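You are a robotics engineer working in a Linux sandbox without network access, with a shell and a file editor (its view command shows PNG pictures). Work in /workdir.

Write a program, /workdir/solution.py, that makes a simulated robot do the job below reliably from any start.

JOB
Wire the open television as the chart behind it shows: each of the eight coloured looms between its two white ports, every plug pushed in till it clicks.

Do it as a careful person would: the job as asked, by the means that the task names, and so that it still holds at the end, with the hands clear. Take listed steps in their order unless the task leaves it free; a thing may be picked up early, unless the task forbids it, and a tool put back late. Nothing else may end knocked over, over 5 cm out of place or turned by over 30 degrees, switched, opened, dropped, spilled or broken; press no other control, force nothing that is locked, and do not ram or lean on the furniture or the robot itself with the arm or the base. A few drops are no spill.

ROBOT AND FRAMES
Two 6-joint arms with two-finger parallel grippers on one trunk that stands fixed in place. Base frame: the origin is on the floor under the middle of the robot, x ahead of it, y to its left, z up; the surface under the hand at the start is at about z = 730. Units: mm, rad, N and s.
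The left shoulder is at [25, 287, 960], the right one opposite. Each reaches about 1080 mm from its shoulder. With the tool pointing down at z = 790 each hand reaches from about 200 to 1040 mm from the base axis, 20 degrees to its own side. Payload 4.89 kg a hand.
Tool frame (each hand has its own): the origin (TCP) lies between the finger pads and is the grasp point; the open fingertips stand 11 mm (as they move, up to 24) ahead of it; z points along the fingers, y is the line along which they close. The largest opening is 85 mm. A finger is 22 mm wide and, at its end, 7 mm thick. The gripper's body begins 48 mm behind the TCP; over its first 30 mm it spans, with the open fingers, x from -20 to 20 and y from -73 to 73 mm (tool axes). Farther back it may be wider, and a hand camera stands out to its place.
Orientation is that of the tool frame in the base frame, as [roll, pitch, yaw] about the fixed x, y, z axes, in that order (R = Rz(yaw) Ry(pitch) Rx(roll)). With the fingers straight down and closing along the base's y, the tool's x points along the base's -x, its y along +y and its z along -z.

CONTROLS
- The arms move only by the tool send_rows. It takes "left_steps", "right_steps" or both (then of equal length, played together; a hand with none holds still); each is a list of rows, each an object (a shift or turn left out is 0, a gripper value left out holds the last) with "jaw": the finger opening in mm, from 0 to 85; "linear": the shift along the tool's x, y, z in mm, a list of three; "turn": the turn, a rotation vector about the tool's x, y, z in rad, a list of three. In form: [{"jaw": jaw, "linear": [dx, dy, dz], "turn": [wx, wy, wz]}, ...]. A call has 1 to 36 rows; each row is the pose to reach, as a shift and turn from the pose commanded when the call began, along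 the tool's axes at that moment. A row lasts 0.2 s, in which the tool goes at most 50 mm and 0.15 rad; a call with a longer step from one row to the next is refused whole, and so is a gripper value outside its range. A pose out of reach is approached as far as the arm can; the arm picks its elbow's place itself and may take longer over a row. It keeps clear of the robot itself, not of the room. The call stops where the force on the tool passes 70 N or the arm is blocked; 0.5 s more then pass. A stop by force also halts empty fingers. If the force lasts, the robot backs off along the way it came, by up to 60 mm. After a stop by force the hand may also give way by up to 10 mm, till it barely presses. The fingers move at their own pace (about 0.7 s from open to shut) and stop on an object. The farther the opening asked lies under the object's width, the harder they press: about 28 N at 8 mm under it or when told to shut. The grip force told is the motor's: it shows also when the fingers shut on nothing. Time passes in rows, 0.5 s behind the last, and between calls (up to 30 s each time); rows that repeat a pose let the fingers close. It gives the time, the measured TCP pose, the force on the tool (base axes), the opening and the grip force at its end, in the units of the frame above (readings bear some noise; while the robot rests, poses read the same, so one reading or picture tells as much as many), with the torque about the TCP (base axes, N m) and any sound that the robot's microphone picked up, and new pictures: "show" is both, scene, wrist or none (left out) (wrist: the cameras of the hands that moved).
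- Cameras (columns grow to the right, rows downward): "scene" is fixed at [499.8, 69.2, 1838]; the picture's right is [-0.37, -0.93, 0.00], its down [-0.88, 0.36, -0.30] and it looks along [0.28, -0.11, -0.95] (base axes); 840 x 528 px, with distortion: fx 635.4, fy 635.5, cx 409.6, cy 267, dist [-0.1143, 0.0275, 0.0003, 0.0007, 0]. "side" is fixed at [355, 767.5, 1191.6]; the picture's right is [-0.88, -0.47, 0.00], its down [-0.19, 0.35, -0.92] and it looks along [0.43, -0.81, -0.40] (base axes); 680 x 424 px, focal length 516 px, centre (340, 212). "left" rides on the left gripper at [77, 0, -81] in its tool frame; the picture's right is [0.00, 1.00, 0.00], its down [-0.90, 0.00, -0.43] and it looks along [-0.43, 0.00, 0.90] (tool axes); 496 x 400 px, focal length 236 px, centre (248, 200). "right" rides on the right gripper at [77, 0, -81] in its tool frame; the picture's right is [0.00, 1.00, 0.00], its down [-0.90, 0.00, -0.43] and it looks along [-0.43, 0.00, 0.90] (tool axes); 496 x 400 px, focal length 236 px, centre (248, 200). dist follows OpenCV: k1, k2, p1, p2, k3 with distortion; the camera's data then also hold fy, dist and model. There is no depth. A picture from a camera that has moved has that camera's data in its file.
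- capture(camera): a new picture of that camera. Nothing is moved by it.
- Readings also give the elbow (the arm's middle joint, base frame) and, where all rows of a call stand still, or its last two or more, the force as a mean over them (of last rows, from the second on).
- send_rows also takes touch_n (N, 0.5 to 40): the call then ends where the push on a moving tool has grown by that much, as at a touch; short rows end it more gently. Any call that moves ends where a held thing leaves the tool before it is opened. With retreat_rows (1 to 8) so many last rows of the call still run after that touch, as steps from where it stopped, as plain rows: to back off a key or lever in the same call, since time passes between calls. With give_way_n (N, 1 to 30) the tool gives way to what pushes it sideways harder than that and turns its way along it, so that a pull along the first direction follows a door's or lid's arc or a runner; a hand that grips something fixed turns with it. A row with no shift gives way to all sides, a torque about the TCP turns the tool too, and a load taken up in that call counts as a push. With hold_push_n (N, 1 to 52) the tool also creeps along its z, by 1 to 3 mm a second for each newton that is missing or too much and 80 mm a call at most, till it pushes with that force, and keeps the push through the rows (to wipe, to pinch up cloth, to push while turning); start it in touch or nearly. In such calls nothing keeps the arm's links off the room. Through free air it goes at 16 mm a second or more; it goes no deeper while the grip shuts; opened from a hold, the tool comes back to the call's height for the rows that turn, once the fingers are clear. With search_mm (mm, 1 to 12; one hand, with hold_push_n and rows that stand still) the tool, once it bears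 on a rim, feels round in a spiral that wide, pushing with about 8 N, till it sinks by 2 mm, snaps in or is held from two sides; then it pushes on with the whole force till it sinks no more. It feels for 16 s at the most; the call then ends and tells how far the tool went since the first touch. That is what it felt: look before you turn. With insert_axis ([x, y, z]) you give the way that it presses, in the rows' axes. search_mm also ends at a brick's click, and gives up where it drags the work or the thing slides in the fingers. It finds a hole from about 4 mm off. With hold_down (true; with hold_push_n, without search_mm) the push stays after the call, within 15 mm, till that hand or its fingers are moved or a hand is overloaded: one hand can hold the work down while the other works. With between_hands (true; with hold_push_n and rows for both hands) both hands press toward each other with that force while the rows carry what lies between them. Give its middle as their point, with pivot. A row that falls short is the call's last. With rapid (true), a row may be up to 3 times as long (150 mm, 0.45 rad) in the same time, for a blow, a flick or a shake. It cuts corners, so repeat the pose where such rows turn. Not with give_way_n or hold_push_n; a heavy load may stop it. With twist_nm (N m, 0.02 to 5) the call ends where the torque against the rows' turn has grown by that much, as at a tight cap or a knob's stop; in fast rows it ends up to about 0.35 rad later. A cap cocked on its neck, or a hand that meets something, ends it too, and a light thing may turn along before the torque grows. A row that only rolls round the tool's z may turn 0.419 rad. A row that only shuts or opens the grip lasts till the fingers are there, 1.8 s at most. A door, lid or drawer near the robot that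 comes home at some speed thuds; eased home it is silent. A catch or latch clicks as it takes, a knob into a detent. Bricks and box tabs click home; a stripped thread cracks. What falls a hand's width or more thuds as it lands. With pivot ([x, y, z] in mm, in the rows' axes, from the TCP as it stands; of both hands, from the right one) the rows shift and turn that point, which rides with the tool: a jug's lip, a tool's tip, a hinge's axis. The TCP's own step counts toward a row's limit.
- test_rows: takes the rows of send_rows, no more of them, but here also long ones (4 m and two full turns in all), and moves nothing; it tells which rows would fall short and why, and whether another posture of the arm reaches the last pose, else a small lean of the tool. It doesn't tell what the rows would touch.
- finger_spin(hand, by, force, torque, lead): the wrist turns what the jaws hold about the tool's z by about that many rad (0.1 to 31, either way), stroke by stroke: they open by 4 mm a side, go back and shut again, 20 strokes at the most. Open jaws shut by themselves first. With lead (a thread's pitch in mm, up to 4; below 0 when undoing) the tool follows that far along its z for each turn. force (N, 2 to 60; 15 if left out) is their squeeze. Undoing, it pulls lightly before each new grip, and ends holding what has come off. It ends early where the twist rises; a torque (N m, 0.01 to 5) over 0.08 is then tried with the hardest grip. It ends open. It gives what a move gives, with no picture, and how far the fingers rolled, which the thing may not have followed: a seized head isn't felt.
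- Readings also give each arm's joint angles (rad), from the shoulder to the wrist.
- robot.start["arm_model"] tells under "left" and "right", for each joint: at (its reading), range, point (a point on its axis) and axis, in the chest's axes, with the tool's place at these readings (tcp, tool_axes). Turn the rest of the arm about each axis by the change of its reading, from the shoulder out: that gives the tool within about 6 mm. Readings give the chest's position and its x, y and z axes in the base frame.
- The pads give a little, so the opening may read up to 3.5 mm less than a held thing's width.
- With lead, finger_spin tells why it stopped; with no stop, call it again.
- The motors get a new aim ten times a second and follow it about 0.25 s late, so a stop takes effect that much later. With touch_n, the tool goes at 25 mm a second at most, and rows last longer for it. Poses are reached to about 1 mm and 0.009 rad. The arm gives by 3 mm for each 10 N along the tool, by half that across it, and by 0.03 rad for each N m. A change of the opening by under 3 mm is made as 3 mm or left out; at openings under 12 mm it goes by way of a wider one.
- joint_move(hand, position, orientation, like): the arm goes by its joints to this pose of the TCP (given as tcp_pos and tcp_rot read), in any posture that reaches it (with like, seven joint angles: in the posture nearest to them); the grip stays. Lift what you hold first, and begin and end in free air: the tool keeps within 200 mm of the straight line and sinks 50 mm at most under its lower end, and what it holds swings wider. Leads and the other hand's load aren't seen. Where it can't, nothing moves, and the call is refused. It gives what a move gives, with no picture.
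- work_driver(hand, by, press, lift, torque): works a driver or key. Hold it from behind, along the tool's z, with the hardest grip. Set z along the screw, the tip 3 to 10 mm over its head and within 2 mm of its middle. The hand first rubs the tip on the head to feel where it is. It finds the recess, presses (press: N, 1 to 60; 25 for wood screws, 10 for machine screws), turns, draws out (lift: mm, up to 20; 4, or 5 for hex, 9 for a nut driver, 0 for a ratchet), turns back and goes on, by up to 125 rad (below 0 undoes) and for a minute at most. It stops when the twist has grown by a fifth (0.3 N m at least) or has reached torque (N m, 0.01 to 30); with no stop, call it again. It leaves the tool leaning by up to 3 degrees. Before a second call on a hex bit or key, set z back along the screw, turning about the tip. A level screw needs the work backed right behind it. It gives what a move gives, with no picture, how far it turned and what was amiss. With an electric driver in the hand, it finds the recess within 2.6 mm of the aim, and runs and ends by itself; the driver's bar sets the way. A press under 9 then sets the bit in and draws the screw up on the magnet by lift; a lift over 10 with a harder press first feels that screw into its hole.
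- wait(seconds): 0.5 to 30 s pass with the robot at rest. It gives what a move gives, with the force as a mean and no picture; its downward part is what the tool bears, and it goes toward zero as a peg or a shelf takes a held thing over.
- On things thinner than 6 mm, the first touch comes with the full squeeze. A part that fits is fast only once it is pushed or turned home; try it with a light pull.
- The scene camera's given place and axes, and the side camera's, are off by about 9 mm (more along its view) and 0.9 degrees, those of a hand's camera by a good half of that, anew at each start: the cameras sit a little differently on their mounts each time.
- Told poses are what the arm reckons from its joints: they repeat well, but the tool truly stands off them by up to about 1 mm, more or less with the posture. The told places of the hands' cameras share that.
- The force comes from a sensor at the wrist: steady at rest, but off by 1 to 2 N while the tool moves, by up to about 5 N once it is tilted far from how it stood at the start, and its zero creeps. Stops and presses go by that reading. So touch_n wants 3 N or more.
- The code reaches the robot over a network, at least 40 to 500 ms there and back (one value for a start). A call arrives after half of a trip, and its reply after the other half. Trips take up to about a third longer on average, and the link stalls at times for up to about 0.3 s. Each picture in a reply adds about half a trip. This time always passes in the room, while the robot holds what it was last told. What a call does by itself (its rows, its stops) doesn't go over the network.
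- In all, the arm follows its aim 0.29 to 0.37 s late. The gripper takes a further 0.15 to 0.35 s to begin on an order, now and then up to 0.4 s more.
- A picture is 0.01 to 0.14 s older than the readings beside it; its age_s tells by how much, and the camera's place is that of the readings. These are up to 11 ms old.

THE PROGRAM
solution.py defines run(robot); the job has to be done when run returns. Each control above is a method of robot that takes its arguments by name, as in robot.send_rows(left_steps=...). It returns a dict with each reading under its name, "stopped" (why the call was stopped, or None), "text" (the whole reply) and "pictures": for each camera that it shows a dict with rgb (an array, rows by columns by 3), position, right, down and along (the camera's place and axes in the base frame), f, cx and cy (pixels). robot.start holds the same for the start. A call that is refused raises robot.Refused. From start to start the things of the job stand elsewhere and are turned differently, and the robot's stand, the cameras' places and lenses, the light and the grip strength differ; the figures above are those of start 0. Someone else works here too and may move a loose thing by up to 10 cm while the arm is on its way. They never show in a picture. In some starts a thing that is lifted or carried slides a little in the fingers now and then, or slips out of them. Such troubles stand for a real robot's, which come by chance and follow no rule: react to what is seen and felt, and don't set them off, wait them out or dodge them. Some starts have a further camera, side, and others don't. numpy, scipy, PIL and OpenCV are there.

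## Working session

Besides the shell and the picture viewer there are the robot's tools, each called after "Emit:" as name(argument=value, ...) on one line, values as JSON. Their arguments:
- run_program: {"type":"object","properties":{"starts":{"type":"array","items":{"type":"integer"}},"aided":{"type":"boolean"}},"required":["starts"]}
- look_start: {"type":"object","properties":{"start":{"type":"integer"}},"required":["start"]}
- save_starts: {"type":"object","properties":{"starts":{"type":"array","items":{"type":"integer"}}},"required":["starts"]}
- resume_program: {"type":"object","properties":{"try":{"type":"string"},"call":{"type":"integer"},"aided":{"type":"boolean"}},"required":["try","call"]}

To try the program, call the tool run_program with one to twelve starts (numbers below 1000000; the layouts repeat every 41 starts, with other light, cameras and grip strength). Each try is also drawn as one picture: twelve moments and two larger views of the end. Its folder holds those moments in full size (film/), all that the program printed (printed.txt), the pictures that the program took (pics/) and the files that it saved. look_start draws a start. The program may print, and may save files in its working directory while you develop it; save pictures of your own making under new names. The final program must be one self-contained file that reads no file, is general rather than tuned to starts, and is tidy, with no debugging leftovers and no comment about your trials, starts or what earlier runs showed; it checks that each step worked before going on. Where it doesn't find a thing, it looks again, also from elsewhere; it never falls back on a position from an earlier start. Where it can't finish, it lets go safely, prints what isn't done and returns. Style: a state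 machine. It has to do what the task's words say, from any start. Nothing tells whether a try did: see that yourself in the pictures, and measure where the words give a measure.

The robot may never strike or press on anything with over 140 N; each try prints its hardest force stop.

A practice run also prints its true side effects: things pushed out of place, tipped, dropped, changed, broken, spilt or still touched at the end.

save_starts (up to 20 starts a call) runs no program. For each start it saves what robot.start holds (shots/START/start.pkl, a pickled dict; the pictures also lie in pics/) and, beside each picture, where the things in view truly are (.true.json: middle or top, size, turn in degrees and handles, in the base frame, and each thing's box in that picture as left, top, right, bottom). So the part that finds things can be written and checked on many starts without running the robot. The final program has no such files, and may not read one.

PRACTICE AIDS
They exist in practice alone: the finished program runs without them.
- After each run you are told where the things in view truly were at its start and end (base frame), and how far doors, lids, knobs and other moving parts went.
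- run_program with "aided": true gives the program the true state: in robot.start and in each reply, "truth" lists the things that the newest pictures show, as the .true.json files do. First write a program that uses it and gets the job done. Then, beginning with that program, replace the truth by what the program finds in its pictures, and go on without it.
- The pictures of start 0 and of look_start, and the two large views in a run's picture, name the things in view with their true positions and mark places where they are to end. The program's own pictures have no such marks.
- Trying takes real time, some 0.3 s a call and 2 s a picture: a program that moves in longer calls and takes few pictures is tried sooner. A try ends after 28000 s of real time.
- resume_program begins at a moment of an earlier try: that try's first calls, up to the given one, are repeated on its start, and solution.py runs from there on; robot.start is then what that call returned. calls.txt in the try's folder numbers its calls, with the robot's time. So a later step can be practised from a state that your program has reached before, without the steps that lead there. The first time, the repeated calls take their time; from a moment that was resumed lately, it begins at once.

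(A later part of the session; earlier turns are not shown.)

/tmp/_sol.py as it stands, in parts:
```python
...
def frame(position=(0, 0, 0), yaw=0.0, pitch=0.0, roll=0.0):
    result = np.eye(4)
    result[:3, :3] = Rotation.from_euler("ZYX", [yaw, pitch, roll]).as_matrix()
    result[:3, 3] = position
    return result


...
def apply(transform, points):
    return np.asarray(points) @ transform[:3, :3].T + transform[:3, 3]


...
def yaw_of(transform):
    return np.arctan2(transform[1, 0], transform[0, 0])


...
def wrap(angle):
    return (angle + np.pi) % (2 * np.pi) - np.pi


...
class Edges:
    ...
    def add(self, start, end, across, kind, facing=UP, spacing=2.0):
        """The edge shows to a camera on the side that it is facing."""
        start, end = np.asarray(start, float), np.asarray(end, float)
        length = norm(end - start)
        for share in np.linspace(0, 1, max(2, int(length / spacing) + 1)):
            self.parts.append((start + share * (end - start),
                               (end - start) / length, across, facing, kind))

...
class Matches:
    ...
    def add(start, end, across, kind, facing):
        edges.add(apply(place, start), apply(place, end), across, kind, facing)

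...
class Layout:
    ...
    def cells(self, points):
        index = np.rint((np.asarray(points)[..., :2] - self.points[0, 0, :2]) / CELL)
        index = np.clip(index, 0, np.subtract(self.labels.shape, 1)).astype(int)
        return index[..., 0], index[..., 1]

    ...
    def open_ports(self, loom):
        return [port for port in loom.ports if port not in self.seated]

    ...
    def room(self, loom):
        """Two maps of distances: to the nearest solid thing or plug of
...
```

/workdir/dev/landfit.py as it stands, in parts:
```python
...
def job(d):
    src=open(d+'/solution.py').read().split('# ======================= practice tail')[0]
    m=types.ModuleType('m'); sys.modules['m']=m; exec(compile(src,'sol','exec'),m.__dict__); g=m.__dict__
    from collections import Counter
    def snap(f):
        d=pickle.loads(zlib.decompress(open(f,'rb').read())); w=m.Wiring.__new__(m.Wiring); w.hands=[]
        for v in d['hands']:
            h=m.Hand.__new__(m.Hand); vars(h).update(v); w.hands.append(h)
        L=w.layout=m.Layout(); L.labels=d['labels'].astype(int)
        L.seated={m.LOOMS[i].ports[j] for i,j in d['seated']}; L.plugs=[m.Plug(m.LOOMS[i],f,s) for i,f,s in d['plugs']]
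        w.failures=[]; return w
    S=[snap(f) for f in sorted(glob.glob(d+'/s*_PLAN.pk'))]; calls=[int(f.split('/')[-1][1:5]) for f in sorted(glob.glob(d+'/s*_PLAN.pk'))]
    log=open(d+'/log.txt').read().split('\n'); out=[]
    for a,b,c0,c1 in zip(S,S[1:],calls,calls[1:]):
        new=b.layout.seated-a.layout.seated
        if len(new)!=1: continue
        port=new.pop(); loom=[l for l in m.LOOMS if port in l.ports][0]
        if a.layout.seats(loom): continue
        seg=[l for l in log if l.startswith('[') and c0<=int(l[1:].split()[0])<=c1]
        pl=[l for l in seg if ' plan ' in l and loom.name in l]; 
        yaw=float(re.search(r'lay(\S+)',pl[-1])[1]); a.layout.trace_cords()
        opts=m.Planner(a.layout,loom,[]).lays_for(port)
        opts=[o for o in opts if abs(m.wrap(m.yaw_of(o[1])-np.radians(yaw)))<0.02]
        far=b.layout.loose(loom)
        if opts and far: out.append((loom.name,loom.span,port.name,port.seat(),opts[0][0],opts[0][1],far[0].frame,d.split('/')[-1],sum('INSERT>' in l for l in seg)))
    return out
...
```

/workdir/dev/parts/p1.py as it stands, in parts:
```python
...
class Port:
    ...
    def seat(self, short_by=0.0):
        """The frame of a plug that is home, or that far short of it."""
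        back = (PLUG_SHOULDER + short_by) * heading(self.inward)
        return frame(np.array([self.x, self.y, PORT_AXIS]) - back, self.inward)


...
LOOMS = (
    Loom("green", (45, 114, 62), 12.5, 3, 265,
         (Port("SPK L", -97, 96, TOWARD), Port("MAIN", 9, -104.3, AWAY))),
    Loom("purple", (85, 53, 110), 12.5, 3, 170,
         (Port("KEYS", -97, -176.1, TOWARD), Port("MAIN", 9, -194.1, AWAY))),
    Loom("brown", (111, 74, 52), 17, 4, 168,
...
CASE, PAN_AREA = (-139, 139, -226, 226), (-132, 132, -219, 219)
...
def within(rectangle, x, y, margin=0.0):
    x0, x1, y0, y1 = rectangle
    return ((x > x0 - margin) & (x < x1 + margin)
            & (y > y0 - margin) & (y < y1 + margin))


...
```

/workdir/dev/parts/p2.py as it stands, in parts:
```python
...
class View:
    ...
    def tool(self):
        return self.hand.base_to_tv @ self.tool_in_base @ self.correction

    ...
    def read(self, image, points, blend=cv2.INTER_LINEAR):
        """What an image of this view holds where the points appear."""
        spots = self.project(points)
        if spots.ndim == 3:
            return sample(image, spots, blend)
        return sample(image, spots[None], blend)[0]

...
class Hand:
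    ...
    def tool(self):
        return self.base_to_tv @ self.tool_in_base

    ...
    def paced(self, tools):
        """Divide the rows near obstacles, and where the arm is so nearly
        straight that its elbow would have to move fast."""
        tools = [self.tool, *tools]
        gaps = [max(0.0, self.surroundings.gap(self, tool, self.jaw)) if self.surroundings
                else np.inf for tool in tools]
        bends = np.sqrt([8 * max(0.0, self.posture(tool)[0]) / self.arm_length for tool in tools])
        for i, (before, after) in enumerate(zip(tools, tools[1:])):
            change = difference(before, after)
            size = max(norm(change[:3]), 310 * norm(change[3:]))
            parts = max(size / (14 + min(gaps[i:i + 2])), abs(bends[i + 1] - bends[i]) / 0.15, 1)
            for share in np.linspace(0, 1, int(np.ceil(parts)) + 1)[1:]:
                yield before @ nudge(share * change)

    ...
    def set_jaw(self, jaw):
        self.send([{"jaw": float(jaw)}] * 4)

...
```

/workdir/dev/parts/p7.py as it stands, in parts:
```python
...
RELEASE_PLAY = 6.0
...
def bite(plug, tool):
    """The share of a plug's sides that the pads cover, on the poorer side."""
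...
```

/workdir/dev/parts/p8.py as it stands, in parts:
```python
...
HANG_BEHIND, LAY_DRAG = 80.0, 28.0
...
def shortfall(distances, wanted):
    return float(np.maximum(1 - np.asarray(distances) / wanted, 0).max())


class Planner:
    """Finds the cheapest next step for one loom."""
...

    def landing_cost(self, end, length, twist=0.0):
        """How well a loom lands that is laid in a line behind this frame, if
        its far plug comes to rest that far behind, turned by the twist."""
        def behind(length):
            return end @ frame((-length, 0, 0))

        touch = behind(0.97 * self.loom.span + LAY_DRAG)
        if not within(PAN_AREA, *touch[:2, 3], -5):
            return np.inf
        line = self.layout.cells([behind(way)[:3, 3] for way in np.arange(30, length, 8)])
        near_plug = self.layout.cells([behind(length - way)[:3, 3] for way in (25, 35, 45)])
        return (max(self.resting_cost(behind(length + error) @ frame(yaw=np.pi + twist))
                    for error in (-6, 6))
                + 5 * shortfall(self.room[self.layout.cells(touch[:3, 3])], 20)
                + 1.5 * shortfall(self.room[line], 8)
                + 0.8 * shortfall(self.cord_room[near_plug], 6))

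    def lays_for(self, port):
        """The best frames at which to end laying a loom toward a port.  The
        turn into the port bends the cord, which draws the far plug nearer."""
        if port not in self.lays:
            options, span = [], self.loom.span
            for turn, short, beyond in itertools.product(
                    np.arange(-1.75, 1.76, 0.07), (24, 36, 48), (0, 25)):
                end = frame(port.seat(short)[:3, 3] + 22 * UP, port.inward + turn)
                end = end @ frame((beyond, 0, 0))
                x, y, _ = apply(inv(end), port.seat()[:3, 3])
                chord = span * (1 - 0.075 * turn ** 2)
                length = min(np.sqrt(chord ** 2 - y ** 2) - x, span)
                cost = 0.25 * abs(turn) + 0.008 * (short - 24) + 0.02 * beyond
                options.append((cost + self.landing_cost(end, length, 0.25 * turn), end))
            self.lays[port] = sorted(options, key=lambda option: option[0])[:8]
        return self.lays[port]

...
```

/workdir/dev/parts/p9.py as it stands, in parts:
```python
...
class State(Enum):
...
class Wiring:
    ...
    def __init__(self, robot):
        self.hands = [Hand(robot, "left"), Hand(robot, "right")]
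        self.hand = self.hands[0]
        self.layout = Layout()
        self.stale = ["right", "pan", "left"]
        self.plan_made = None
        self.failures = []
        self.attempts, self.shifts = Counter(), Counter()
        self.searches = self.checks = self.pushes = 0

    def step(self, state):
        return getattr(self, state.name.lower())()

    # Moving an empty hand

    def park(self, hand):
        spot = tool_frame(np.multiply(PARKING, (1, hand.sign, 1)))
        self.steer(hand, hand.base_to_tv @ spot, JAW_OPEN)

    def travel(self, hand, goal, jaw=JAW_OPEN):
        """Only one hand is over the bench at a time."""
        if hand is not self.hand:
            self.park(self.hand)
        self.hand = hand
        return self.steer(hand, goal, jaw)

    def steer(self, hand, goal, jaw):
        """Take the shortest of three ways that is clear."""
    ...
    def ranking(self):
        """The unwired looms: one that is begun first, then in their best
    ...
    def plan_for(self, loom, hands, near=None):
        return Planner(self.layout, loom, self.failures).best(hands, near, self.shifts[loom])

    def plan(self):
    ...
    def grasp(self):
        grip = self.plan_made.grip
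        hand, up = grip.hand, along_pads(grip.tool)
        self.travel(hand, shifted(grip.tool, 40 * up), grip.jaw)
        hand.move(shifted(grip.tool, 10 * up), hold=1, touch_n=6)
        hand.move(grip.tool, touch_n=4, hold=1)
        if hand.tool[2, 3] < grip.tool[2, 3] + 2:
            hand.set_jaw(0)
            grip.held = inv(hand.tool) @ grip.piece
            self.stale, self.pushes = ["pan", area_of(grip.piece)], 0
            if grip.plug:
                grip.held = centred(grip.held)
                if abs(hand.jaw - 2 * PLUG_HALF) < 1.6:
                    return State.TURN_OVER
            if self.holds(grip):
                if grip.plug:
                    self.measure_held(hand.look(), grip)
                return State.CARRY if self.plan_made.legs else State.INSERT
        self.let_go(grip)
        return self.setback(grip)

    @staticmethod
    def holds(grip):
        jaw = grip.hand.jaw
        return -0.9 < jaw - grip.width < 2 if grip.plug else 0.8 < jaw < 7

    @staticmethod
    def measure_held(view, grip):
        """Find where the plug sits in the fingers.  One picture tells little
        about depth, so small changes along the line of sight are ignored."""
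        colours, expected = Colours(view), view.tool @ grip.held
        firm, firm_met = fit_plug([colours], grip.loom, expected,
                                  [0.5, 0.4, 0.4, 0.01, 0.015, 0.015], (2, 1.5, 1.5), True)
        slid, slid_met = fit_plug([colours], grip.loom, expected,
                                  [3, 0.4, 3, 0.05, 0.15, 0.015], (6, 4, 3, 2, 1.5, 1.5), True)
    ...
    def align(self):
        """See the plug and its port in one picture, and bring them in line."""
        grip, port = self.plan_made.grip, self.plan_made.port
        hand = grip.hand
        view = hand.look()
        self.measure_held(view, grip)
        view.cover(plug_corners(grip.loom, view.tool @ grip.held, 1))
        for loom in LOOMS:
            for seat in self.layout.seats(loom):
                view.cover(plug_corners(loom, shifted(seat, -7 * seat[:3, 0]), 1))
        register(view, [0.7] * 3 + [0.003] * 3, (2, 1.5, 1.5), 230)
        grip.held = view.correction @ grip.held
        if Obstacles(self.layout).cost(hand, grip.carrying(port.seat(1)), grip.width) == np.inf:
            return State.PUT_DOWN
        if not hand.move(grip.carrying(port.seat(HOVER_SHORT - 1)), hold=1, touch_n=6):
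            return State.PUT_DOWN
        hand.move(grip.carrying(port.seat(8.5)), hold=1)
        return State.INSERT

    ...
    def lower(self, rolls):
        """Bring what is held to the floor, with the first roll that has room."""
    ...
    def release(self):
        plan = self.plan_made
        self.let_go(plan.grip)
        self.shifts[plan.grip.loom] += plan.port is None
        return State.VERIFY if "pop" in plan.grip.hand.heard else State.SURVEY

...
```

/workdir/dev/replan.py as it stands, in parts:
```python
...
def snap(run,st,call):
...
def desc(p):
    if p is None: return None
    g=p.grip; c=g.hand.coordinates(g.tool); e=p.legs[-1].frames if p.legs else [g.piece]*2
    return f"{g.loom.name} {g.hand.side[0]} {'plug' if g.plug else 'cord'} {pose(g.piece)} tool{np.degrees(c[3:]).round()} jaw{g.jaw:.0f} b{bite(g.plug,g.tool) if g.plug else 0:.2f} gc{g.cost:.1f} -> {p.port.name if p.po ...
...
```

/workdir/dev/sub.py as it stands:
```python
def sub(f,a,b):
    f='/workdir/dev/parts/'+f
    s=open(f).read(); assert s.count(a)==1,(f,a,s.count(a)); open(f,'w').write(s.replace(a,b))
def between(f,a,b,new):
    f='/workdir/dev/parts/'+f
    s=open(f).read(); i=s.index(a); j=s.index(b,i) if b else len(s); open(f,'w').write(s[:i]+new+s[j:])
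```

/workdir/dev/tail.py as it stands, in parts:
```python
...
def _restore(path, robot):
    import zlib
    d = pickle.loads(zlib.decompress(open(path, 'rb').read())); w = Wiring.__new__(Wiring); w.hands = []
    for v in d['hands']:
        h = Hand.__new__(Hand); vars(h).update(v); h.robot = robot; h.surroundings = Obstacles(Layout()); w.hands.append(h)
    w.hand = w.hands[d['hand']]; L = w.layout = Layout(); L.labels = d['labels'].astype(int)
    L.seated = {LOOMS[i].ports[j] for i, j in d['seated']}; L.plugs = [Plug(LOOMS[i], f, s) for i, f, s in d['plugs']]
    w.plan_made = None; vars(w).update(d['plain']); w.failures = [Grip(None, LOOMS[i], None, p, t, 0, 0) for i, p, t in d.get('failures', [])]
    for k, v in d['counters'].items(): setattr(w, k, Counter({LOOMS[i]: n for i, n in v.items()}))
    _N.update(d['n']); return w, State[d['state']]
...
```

```bash
cd /workdir/dev; sed -i 's/split()\[0\])<=c1/split()[0])<c1/; s/Pool(6)/Pool(2)/' landfit.py; python landfit.py 11 13
```

```text
blue MAIN 1/0 turn21 seat[-3. -9.] c0.9 pred-188 err-0,3 tw7 at[-26. 107.] r0
blue MAIN 1/1 turn21 seat[22. -9.] c0.8 pred-163 err-2,-2 tw7 at[-31. 108.] r0
blue MAIN 1/2 turn21 seat[-3. -9.] c1.0 pred-188 err-1,-0 tw7 at[-30. 107.] r0
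blue MAIN 1/3 turn21 seat[22. -9.] c0.6 pred-163 err-1,-1 tw8 at[-30. 107.] r0
blue MAIN 3/13 turn24 seat[ 22. -10.] c0.1 pred-163 err0,-4 tw10 at[-39. 102.] r0
blue MAIN 3/14 turn24 seat[ 33. -15.] c0.2 pred-152 err1,-13 tw12 at[-42.  99.] r0
blue MAIN 3/23 turn24 seat[ 22. -10.] c0.1 pred-163 err-1,1 tw7 at[-35. 105.] r1
blue MAIN 3/29 turn24 seat[ 33. -15.] c0.2 pred-152 err-0,-4 tw8 at[-35. 104.] r0
blue MAIN 3/4 turn24 seat[ 33. -15.] c0.2 pred-152 err-0,-4 tw8 at[-35. 104.] r1
blue MAIN 3/5 turn24 seat[ 22. -10.] c0.1 pred-163 err-1,3 tw6 at[-33. 105.] r0
blue MAIN 3/6 turn24 seat[ 33. -15.] c0.2 pred-152 err0,6 tw5 at[-25. 107.] r0
blue MAIN 3/7 turn24 seat[ 22. -10.] c0.1 pred-163 err-0,1 tw11 at[-35. 104.] r1
brown POWER 3/23 turn92 seat[ -1. -24.] c2.0 pred-134 err-3,-1 tw21 at[-14.  13.] r0
brown POWER 3/5 turn92 seat[ -1. -24.] c0.4 pred-134 err-5,20 tw-6 at[-35.  10.] r1
brown POWER 3/6 turn76 seat[  9. -35.] c0.4 pred-133 err-9,17 tw9 at[-83.  16.] r0
brown SWITCH 1/0 turn-64 seat[10. 22.] c0.3 pred-140 err4,-17 tw-22 at[ 7. 72.] r0
brown SWITCH 1/1 turn-64 seat[10. 22.] c0.3 pred-140 err3,-18 tw-16 at[ 8. 71.] r0
brown SWITCH 1/2 turn-64 seat[10. 22.] c0.3 pred-140 err4,-18 tw-19 at[ 7. 72.] r0
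brown SWITCH 1/3 turn-64 seat[10. 22.] c0.3 pred-140 err3,-17 tw-21 at[ 7. 71.] r0
brown SWITCH 3/13 turn-68 seat[ 9. 22.] c0.3 pred-140 err5,-23 tw-13 at[ 4. 71.] r0
brown SWITCH 3/29 turn-68 seat[ 9. 22.] c0.3 pred-140 err5,-25 tw-14 at[ 6. 71.] r2
brown SWITCH 3/4 turn-68 seat[ 9. 22.] c0.3 pred-140 err6,-25 tw-14 at[ 5. 73.] r0
brown SWITCH 3/7 turn-68 seat[ 9. 22.] c0.3 pred-140 err6,-22 tw-17 at[ 3. 72.] r1
green MAIN 1/1 turn-79 seat[ 5. 24.] c0.4 pred-222 err-0,-3 tw-19 at[-66. 113.] r0
green MAIN 1/3 turn-79 seat[ 5. 24.] c0.4 pred-222 err1,-3 tw-20 at[-66. 112.] r0
green MAIN 3/4 turn-80 seat[ 4. 24.] c0.3 pred-221 err6,-15 tw-20 at[-72. 104.] r1
green MAIN 3/6 turn-80 seat[ 4. 24.] c0.3 pred-221 err7,-16 tw-21 at[-73. 103.] r1
green SPK L 1/0 turn-86 seat[ 2. 24.] c0.4 pred-217 err1,-15 tw-21 at[ -37. -118.] r0
green SPK L 1/2 turn-86 seat[ 2. 24.] c0.4 pred-217 err-0,-17 tw-19 at[ -35. -120.] r0
green SPK L 3/13 turn-80 seat[ 4. 24.] c0.3 pred-221 err-0,-13 tw-18 at[ -17. -120.] r0
green SPK L 3/14 turn-84 seat[ 2. 24.] c0.4 pred-218 err-5,-14 tw-18 at[ -31. -124.] r0
green SPK L 3/23 turn-88 seat[ 1. 24.] c0.4 pred-216 err-2,-18 tw-19 at[ -43. -121.] r2
green SPK L 3/29 turn-80 seat[ 4. 24.] c0.3 pred-221 err6,-10 tw-23 at[ -21. -114.] r2
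green SPK L 3/5 turn-80 seat[ 4. 24.] c0.3 pred-221 err3,-7 tw-22 at[ -24. -117.] r2
green SPK L 3/7 turn-84 seat[ 2. 24.] c0.4 pred-218 err-2,-15 tw-17 at[ -31. -122.] r0
orange MAIN 1/0 turn36 seat[ 19. -14.] c0.2 pred-162 err1,5 tw9 at[-22.  88.] r0
orange MAIN 1/1 turn36 seat[ 19. -14.] c0.3 pred-162 err0,8 tw8 at[-19.  91.] r0
orange MAIN 1/2 turn36 seat[ 19. -14.] c0.2 pred-162 err-0,7 tw8 at[-21.  90.] r0
orange MAIN 1/3 turn36 seat[ 19. -14.] c0.3 pred-162 err1,8 tw8 at[-19.  91.] r0
orange MAIN 3/13 turn36 seat[ 19. -14.] c0.4 pred-162 err-3,-0 tw5 at[-29.  88.] r0
orange MAIN 3/14 turn36 seat[ 19. -14.] c0.5 pred-162 err-2,1 tw6 at[-27.  88.] r0
orange MAIN 3/23 turn36 seat[ 19. -14.] c0.4 pred-162 err-3,1 tw5 at[-28.  89.] r0
orange MAIN 3/29 turn36 seat[ 19. -14.] c0.4 pred-162 err1,7 tw9 at[-21.  89.] r0
orange MAIN 3/4 turn36 seat[ 19. -14.] c0.4 pred-162 err-3,-0 tw4 at[-29.  88.] r1
orange MAIN 3/5 turn36 seat[ 19. -14.] c0.4 pred-162 err-3,0 tw6 at[-29.  88.] r0
orange MAIN 3/6 turn36 seat[ 19. -14.] c0.5 pred-162 err-2,-2 tw5 at[-29.  87.] r0
orange MAIN 3/7 turn36 seat[ 19. -14.] c0.4 pred-162 err-4,2 tw10 at[-28.  90.] r0
pink LIGHT 1/0 turn-93 seat[-3. 48.] c0.8 pred-146 err-7,-11 tw-17 at[ -41. -113.] r0
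pink LIGHT 1/3 turn-93 seat[-3. 48.] c0.8 pred-146 err-7,-7 tw-15 at[ -44. -113.] r0
pink LIGHT 3/13 turn-16 seat[-2.  7.] c0.6 pred-188 err0,-4 tw-12 at[90. -1.] r0
pink LIGHT 3/23 turn-76 seat[ 6. 23.] c0.3 pred-156 err8,-21 tw-14 at[-12. -98.] r0
pink LIGHT 3/4 turn-24 seat[-3. 10.] c0.7 pred-188 err3,-22 tw-7 at[87. -5.] r0
pink LIGHT 3/5 turn-16 seat[-2.  7.] c0.6 pred-188 err2,-17 tw-1 at[92. 12.] r2
pink LIGHT 3/6 turn-16 seat[-2.  7.] c0.6 pred-188 err0,-4 tw-19 at[90. -1.] r0
pink LIGHT 3/7 turn-16 seat[-2.  7.] c0.6 pred-188 err1,-7 tw-8 at[90.  2.] r0
pink POWER 1/1 turn-21 seat[45. 18.] c2.0 pred-141 err-13,-6 tw-6 at[ -26. -114.] r0
pink POWER 1/2 turn-21 seat[45. 18.] c1.8 pred-141 err-8,9 tw-21 at[ -38. -103.] r0
pink POWER 3/14 turn-20 seat[23.  8.] c0.1 pred-164 err0,-13 tw-2 at[ -19. -102.] r0
pink POWER 3/29 turn-24 seat[22. 10.] c2.4 pred-163 err-12,-2 tw16 at[ -45. -106.] r1
purple KEYS 1/0 turn64 seat[ 10. -22.] c0.3 pred-142 err-8,-5 tw11 at[ -8. -39.] r0
purple KEYS 1/1 turn64 seat[ 10. -22.] c0.3 pred-142 err-7,-10 tw22 at[-12. -38.] r0
purple KEYS 1/2 turn64 seat[ 10. -22.] c0.3 pred-142 err3,30 tw12 at[ 19. -64.] r0
purple KEYS 1/3 turn64 seat[ 10. -22.] c0.3 pred-142 err-6,-4 tw11 at[ -8. -40.] r0
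purple KEYS 3/14 turn68 seat[  9. -22.] c0.3 pred-141 err-8,-0 tw12 at[-12. -37.] r2
purple KEYS 3/29 turn68 seat[  9. -22.] c0.3 pred-141 err-7,1 tw13 at[-12. -39.] r0
purple KEYS 3/6 turn68 seat[  9. -22.] c0.4 pred-141 err-6,0 tw13 at[-12. -39.] r2
purple KEYS 3/7 turn68 seat[  9. -22.] c0.3 pred-141 err-6,1 tw14 at[-12. -40.] r2
purple MAIN 3/13 turn-80 seat[ 8. 47.] c0.9 pred-129 err2,-26 tw2 at[-92. -74.] r0
purple MAIN 3/23 turn-80 seat[ 8. 47.] c1.1 pred-129 err2,-26 tw-1 at[-92. -74.] r0
purple MAIN 3/4 turn-72 seat[ 7. 23.] c1.3 pred-141 err-3,-13 tw4 at[-77. -62.] r0
purple MAIN 3/5 turn-80 seat[ 8. 47.] c1.4 pred-129 err3,-26 tw-1 at[-92. -74.] r2
red MAIN 3/14 turn52 seat[ 15. -19.] c1.8 pred-161 err1,4 tw12 at[-17.  56.] r1
red MAIN 3/23 turn92 seat[-27. -48.] c2.5 pred-171 err-10,-1 tw0 at[-49. -28.] r0
red MAIN 3/7 turn52 seat[ 15. -19.] c1.2 pred-161 err1,-2 tw7 at[-20.  51.] r2
red POWER 1/0 turn-50 seat[-10.  18.] c0.7 pred-186 err6,-10 tw-14 at[ -6. -51.] r0
red POWER 1/1 turn-50 seat[-10.  18.] c0.7 pred-186 err5,-15 tw-11 at[ -3. -56.] r0
red POWER 1/2 turn-50 seat[-10.  18.] c0.7 pred-186 err5,-14 tw-12 at[ -3. -55.] r0
red POWER 1/3 turn-50 seat[-10.  18.] c0.8 pred-186 err5,-14 tw-13 at[ -4. -55.] r0
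red POWER 3/13 turn-52 seat[15. 19.] c0.2 pred-161 err7,-13 tw-21 at[ -6. -49.] r1
red POWER 3/29 turn-52 seat[22. 28.] c0.3 pred-152 err5,-13 tw-10 at[ -1. -57.] r1
red POWER 3/4 turn-52 seat[15. 19.] c0.2 pred-161 err6,-19 tw-11 at[ -3. -54.] r0
red POWER 3/5 turn-52 seat[15. 19.] c0.2 pred-161 err6,-9 tw-15 at[ -9. -46.] r0
red POWER 3/6 turn-52 seat[15. 19.] c0.2 pred-161 err6,-20 tw-10 at[ -3. -55.] r1
yellow MAIN 1/1 turn-93 seat[-1. 24.] c0.4 pred-136 err10,-26 tw-14 at[-39. -23.] r0
yellow MAIN 1/2 turn-93 seat[-1. 24.] c0.4 pred-136 err20,-27 tw-29 at[-41. -32.] r0
yellow SPK R 1/0 turn21 seat[22. -9.] c0.1 pred-146 err-2,-4 tw14 at[ 69. -39.] r0
yellow SPK R 1/3 turn21 seat[22. -9.] c0.1 pred-146 err-2,-5 tw22 at[ 68. -38.] r0
yellow SPK R 3/13 turn24 seat[ 22. -10.] c0.1 pred-146 err-2,-3 tw25 at[ 67. -34.] r1
yellow SPK R 3/14 turn40 seat[ 18. -15.] c0.2 pred-145 err0,12 tw9 at[ 50. -12.] r2
yellow SPK R 3/23 turn24 seat[ 22. -10.] c0.1 pred-146 err-3,-2 tw23 at[ 68. -34.] r0
yellow SPK R 3/29 turn40 seat[ 18. -15.] c0.2 pred-145 err-1,14 tw16 at[ 53. -13.] r1
yellow SPK R 3/4 turn24 seat[ 22. -10.] c0.1 pred-146 err-0,6 tw2 at[ 68. -42.] r2
yellow SPK R 3/5 turn24 seat[ 22. -10.] c0.1 pred-146 err-2,-3 tw24 at[ 67. -33.] r1
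yellow SPK R 3/6 turn24 seat[ 22. -10.] c0.1 pred-146 err-2,-0 tw25 at[ 67. -36.] r0
yellow SPK R 3/7 turn24 seat[ 22. -10.] c0.1 pred-146 err-0,-0 tw37 at[ 65. -36.] r0
```

```bash
cd /workdir/dev; python - <<'EOF'
from sub import *
between('p8.py','    def landing_cost(','    def lays_for(','''    def landing_cost(self, end, length, turn=0.0):
        """How well a loom lands that is laid in a line behind this frame, if
        its far plug comes to rest that far behind.  A turn of the near plug
        swings the far one aside."""
        def behind(length, aside=0.0):
            return end @ frame((-length, aside, 0))

        touch = behind(0.97 * self.loom.span + LAY_DRAG)
        if not within(PAN_AREA, *touch[:2, 3], -5):
            return np.inf
        line = self.layout.cells([behind(way)[:3, 3] for way in np.arange(30, length, 8)])
        near_plug = self.layout.cells([behind(length - way, 8 * turn)[:3, 3]
                                       for way in (25, 35, 45)])
        landings = [behind(length + along, 12 * turn - 3 + aside) @ frame(yaw=np.pi + turn / 4)
                    for along in (-5, 5) for aside in (-6, 6)]
        return (max(map(self.resting_cost, landings))
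                + 5 * shortfall(self.room[self.layout.cells(touch[:3, 3])], 20)
                + 1.5 * shortfall(self.room[line], 8)
                + 0.8 * shortfall(self.cord_room[near_plug], 6))

''')
sub('p8.py','self.landing_cost(end, length, 0.25 * turn)','self.landing_cost(end, length, turn)')
EOF
cat > layopt.py <<'EOF'
from replan import *
import re
run,st=int(sys.argv[1]),int(sys.argv[2]); seen=set()
for f in sorted(glob.glob(f'/workdir/runs/{run:03d}_start{st}/s*_PLAN.pk')):
    w=snap(run,st,int(f.split('/')[-1][1:5]))
    if len(w.layout.seated)%2 or len(w.layout.seated) in seen or not w.ranking(): continue
    seen.add(len(w.layout.seated)); l=w.ranking()[0]; P=Planner(w.layout,l,[])
    for port in l.ports:
        c,end=P.lays_for(port)[0]; turn=wrap(yaw_of(end)-port.inward); x,y,_=apply(inv(end),port.seat()[:3,3])
        length=min(np.sqrt((l.span*(1-.075*turn**2))**2-y*y)-x,l.span)
        print(l.name,port.name,f'c{c:.1f} turn{np.degrees(turn):.0f} lay{np.degrees(yaw_of(end)):.0f} seat({x:.0f},{y:.0f})',apply(end,(-length,12*turn-3,0))[:2].round())
    t=time.time(); print('   ',desc(w.plan_for(l,w.hands)),'%.1fs'%(time.time()-t))
EOF
python layopt.py 13 7
```

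```text
green SPK L c0.4 turn-88 lay92 seat(1,24) [ -39. -119.]
green MAIN c0.4 turn-88 lay-88 seat(1,24) [-49. 111.]
    green l plug [-132.8  415.6  735. ][160.   0.   0.] tool[-20.   0.   0.] jaw26 b0.70 gc0.0 -> SPK L lay92 c0.4 0.4s
purple KEYS c0.9 turn76 lay-104 seat(6,-23) [-22. -43.]
purple MAIN c1.9 turn-84 lay-84 seat(4,36) [-67. -63.]
    purple r plug [   1.8 -312.6  735. ][-180.    0.    0.] tool[ 0.  0. -0.] jaw26 b0.70 gc0.0 -> KEYS lay-104 c0.9 0.3s
brown SWITCH c1.6 turn-80 lay100 seat(4,24) [-25.  55.]
brown POWER c1.3 turn100 lay100 seat(-4,-24) [-15.  17.]
    brown l plug [ 95.6 484.7 735. ][22.  0.  0.] tool[22. -0.  0.] jaw30 b0.70 gc0.0 -> POWER lay100 c1.3 0.4s
yellow SPK R c0.1 turn32 lay-148 seat(20,-13) [ 57. -22.]
yellow MAIN c1.3 turn-100 lay-100 seat(-4,24) [-20. -14.]
    yellow r plug [-153.7 -335.6  735. ][174.  -0.   0.] tool[-6. -0.  0.] jaw26 b0.70 gc0.0 -> SPK R lay-148 c0.1 0.4s
pink LIGHT c0.6 turn-20 lay160 seat(-2,8) [88. -9.]
pink POWER c3.5 turn-28 lay62 seat(21,11) [-44. -93.]
    pink l plug [ 37.3 292.1 735. ][-174.    0.    0.] tool[6. 0. 0.] jaw30 b0.47 gc0.5 -> LIGHT lay160 c1.1 0.4s
red POWER c0.6 turn-60 lay30 seat(12,21) [-23. -37.]
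red MAIN c1.9 turn56 lay-34 seat(13,-20) [-21.  51.]
    red r plug [-67.6 274.8 735. ][-180.    0.    0.] tool[180.  -0.   0.] jaw35 b0.70 gc0.0 -> MAIN lay-34 c1.9 0.4s
orange POWER c3.0 turn-44 lay46 seat(-8,17) [-39. -69.]
orange MAIN c2.0 turn40 lay-50 seat(-7,-15) [-31.  82.]
    orange r plug [ 110.4 -394.   735. ][-16.  -0.   0.] tool[-16.   0.   0.] jaw30 b0.70 gc0.0 -> MAIN lay-50 c2.0 0.4s
blue PANEL c1.2 turn88 lay-92 seat(1,-36) [-35. 111.]
blue MAIN c0.9 turn24 lay-66 seat(22,-10) [-34. 104.]
    blue r plug [ -56.5 -300.8  735. ][-165.   -0.    0.] tool[-165.    0.    0.] jaw35 b0.70 gc0.0 -> MAIN lay-66 c0.9 0.4s
```

```bash
cd /workdir/dev; python - <<'EOF'
from sub import *
sub('p2.py','''            parts = max(size / (14 + min(gaps[i:i + 2])), abs(bends[i + 1] - bends[i]) / 0.15, 1)''','''            longest = 14 + min(*gaps[i:i + 2], 30)
            parts = max(size / longest, abs(bends[i + 1] - bends[i]) / 0.15, 1)''')
sub('p9.py','''        self.plan_made = None
''','''        self.plan_made = self.holding = None
''')
sub('p9.py','''        return getattr(self, state.name.lower())()
''','''        try:
            return getattr(self, state.name.lower())()
        except self.hand.robot.Refused as refusal:
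            print(f"The robot refused a call in {state.name}: {refusal}")
            return None if state is State.FINISH else State.FINISH
''')
sub('p9.py','''        if hand.tool[2, 3] < grip.tool[2, 3] + 2:
            hand.set_jaw(0)
''','''        if (hand.tool[2, 3] < grip.tool[2, 3] + 2
                or grip.plug and bite(grip.plug, hand.tool) > 0.3):
            hand.set_jaw(0)
            self.holding = grip
''')
sub('p9.py','''    @staticmethod
    def let_go(grip):
        hand = grip.hand
        if hand.jaw < grip.jaw - 3:
            hand.set_jaw(max(hand.jaw + RELEASE_PLAY, 12))
''','''    def let_go(self):
        """Open the fingers a little, if they are shut, and draw them clear."""
        hand = self.hand
        if self.holding:
            hand.set_jaw(max(hand.jaw + RELEASE_PLAY, 12))
            self.holding = None
''')
sub('p9.py','self.let_go(grip)','self.let_go()')
sub('p9.py','self.let_go(plan.grip)','self.let_go()')
sub('p9.py','''        self.park(self.hand)
        for loom in LOOMS:
            for port in self.layout.open_ports(loom):
                print(f"Not done: the {loom.name} loom is not plugged into {port.name}.")
''','''        for loom in LOOMS:
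            for port in self.layout.open_ports(loom):
                print(f"Not done: the {loom.name} loom is not plugged into {port.name}.")
        if self.holding:
            self.lower((0,))
            self.let_go()
        self.park(self.hand)
''')
s=open('tail.py').read().replace("w.plan_made = None;","w.plan_made = w.holding = None;"); open('tail.py','w').write(s)
EOF
./mk.sh "STOP = lambda w, state: _N['t']>2600"
```

```text
(no output)
```

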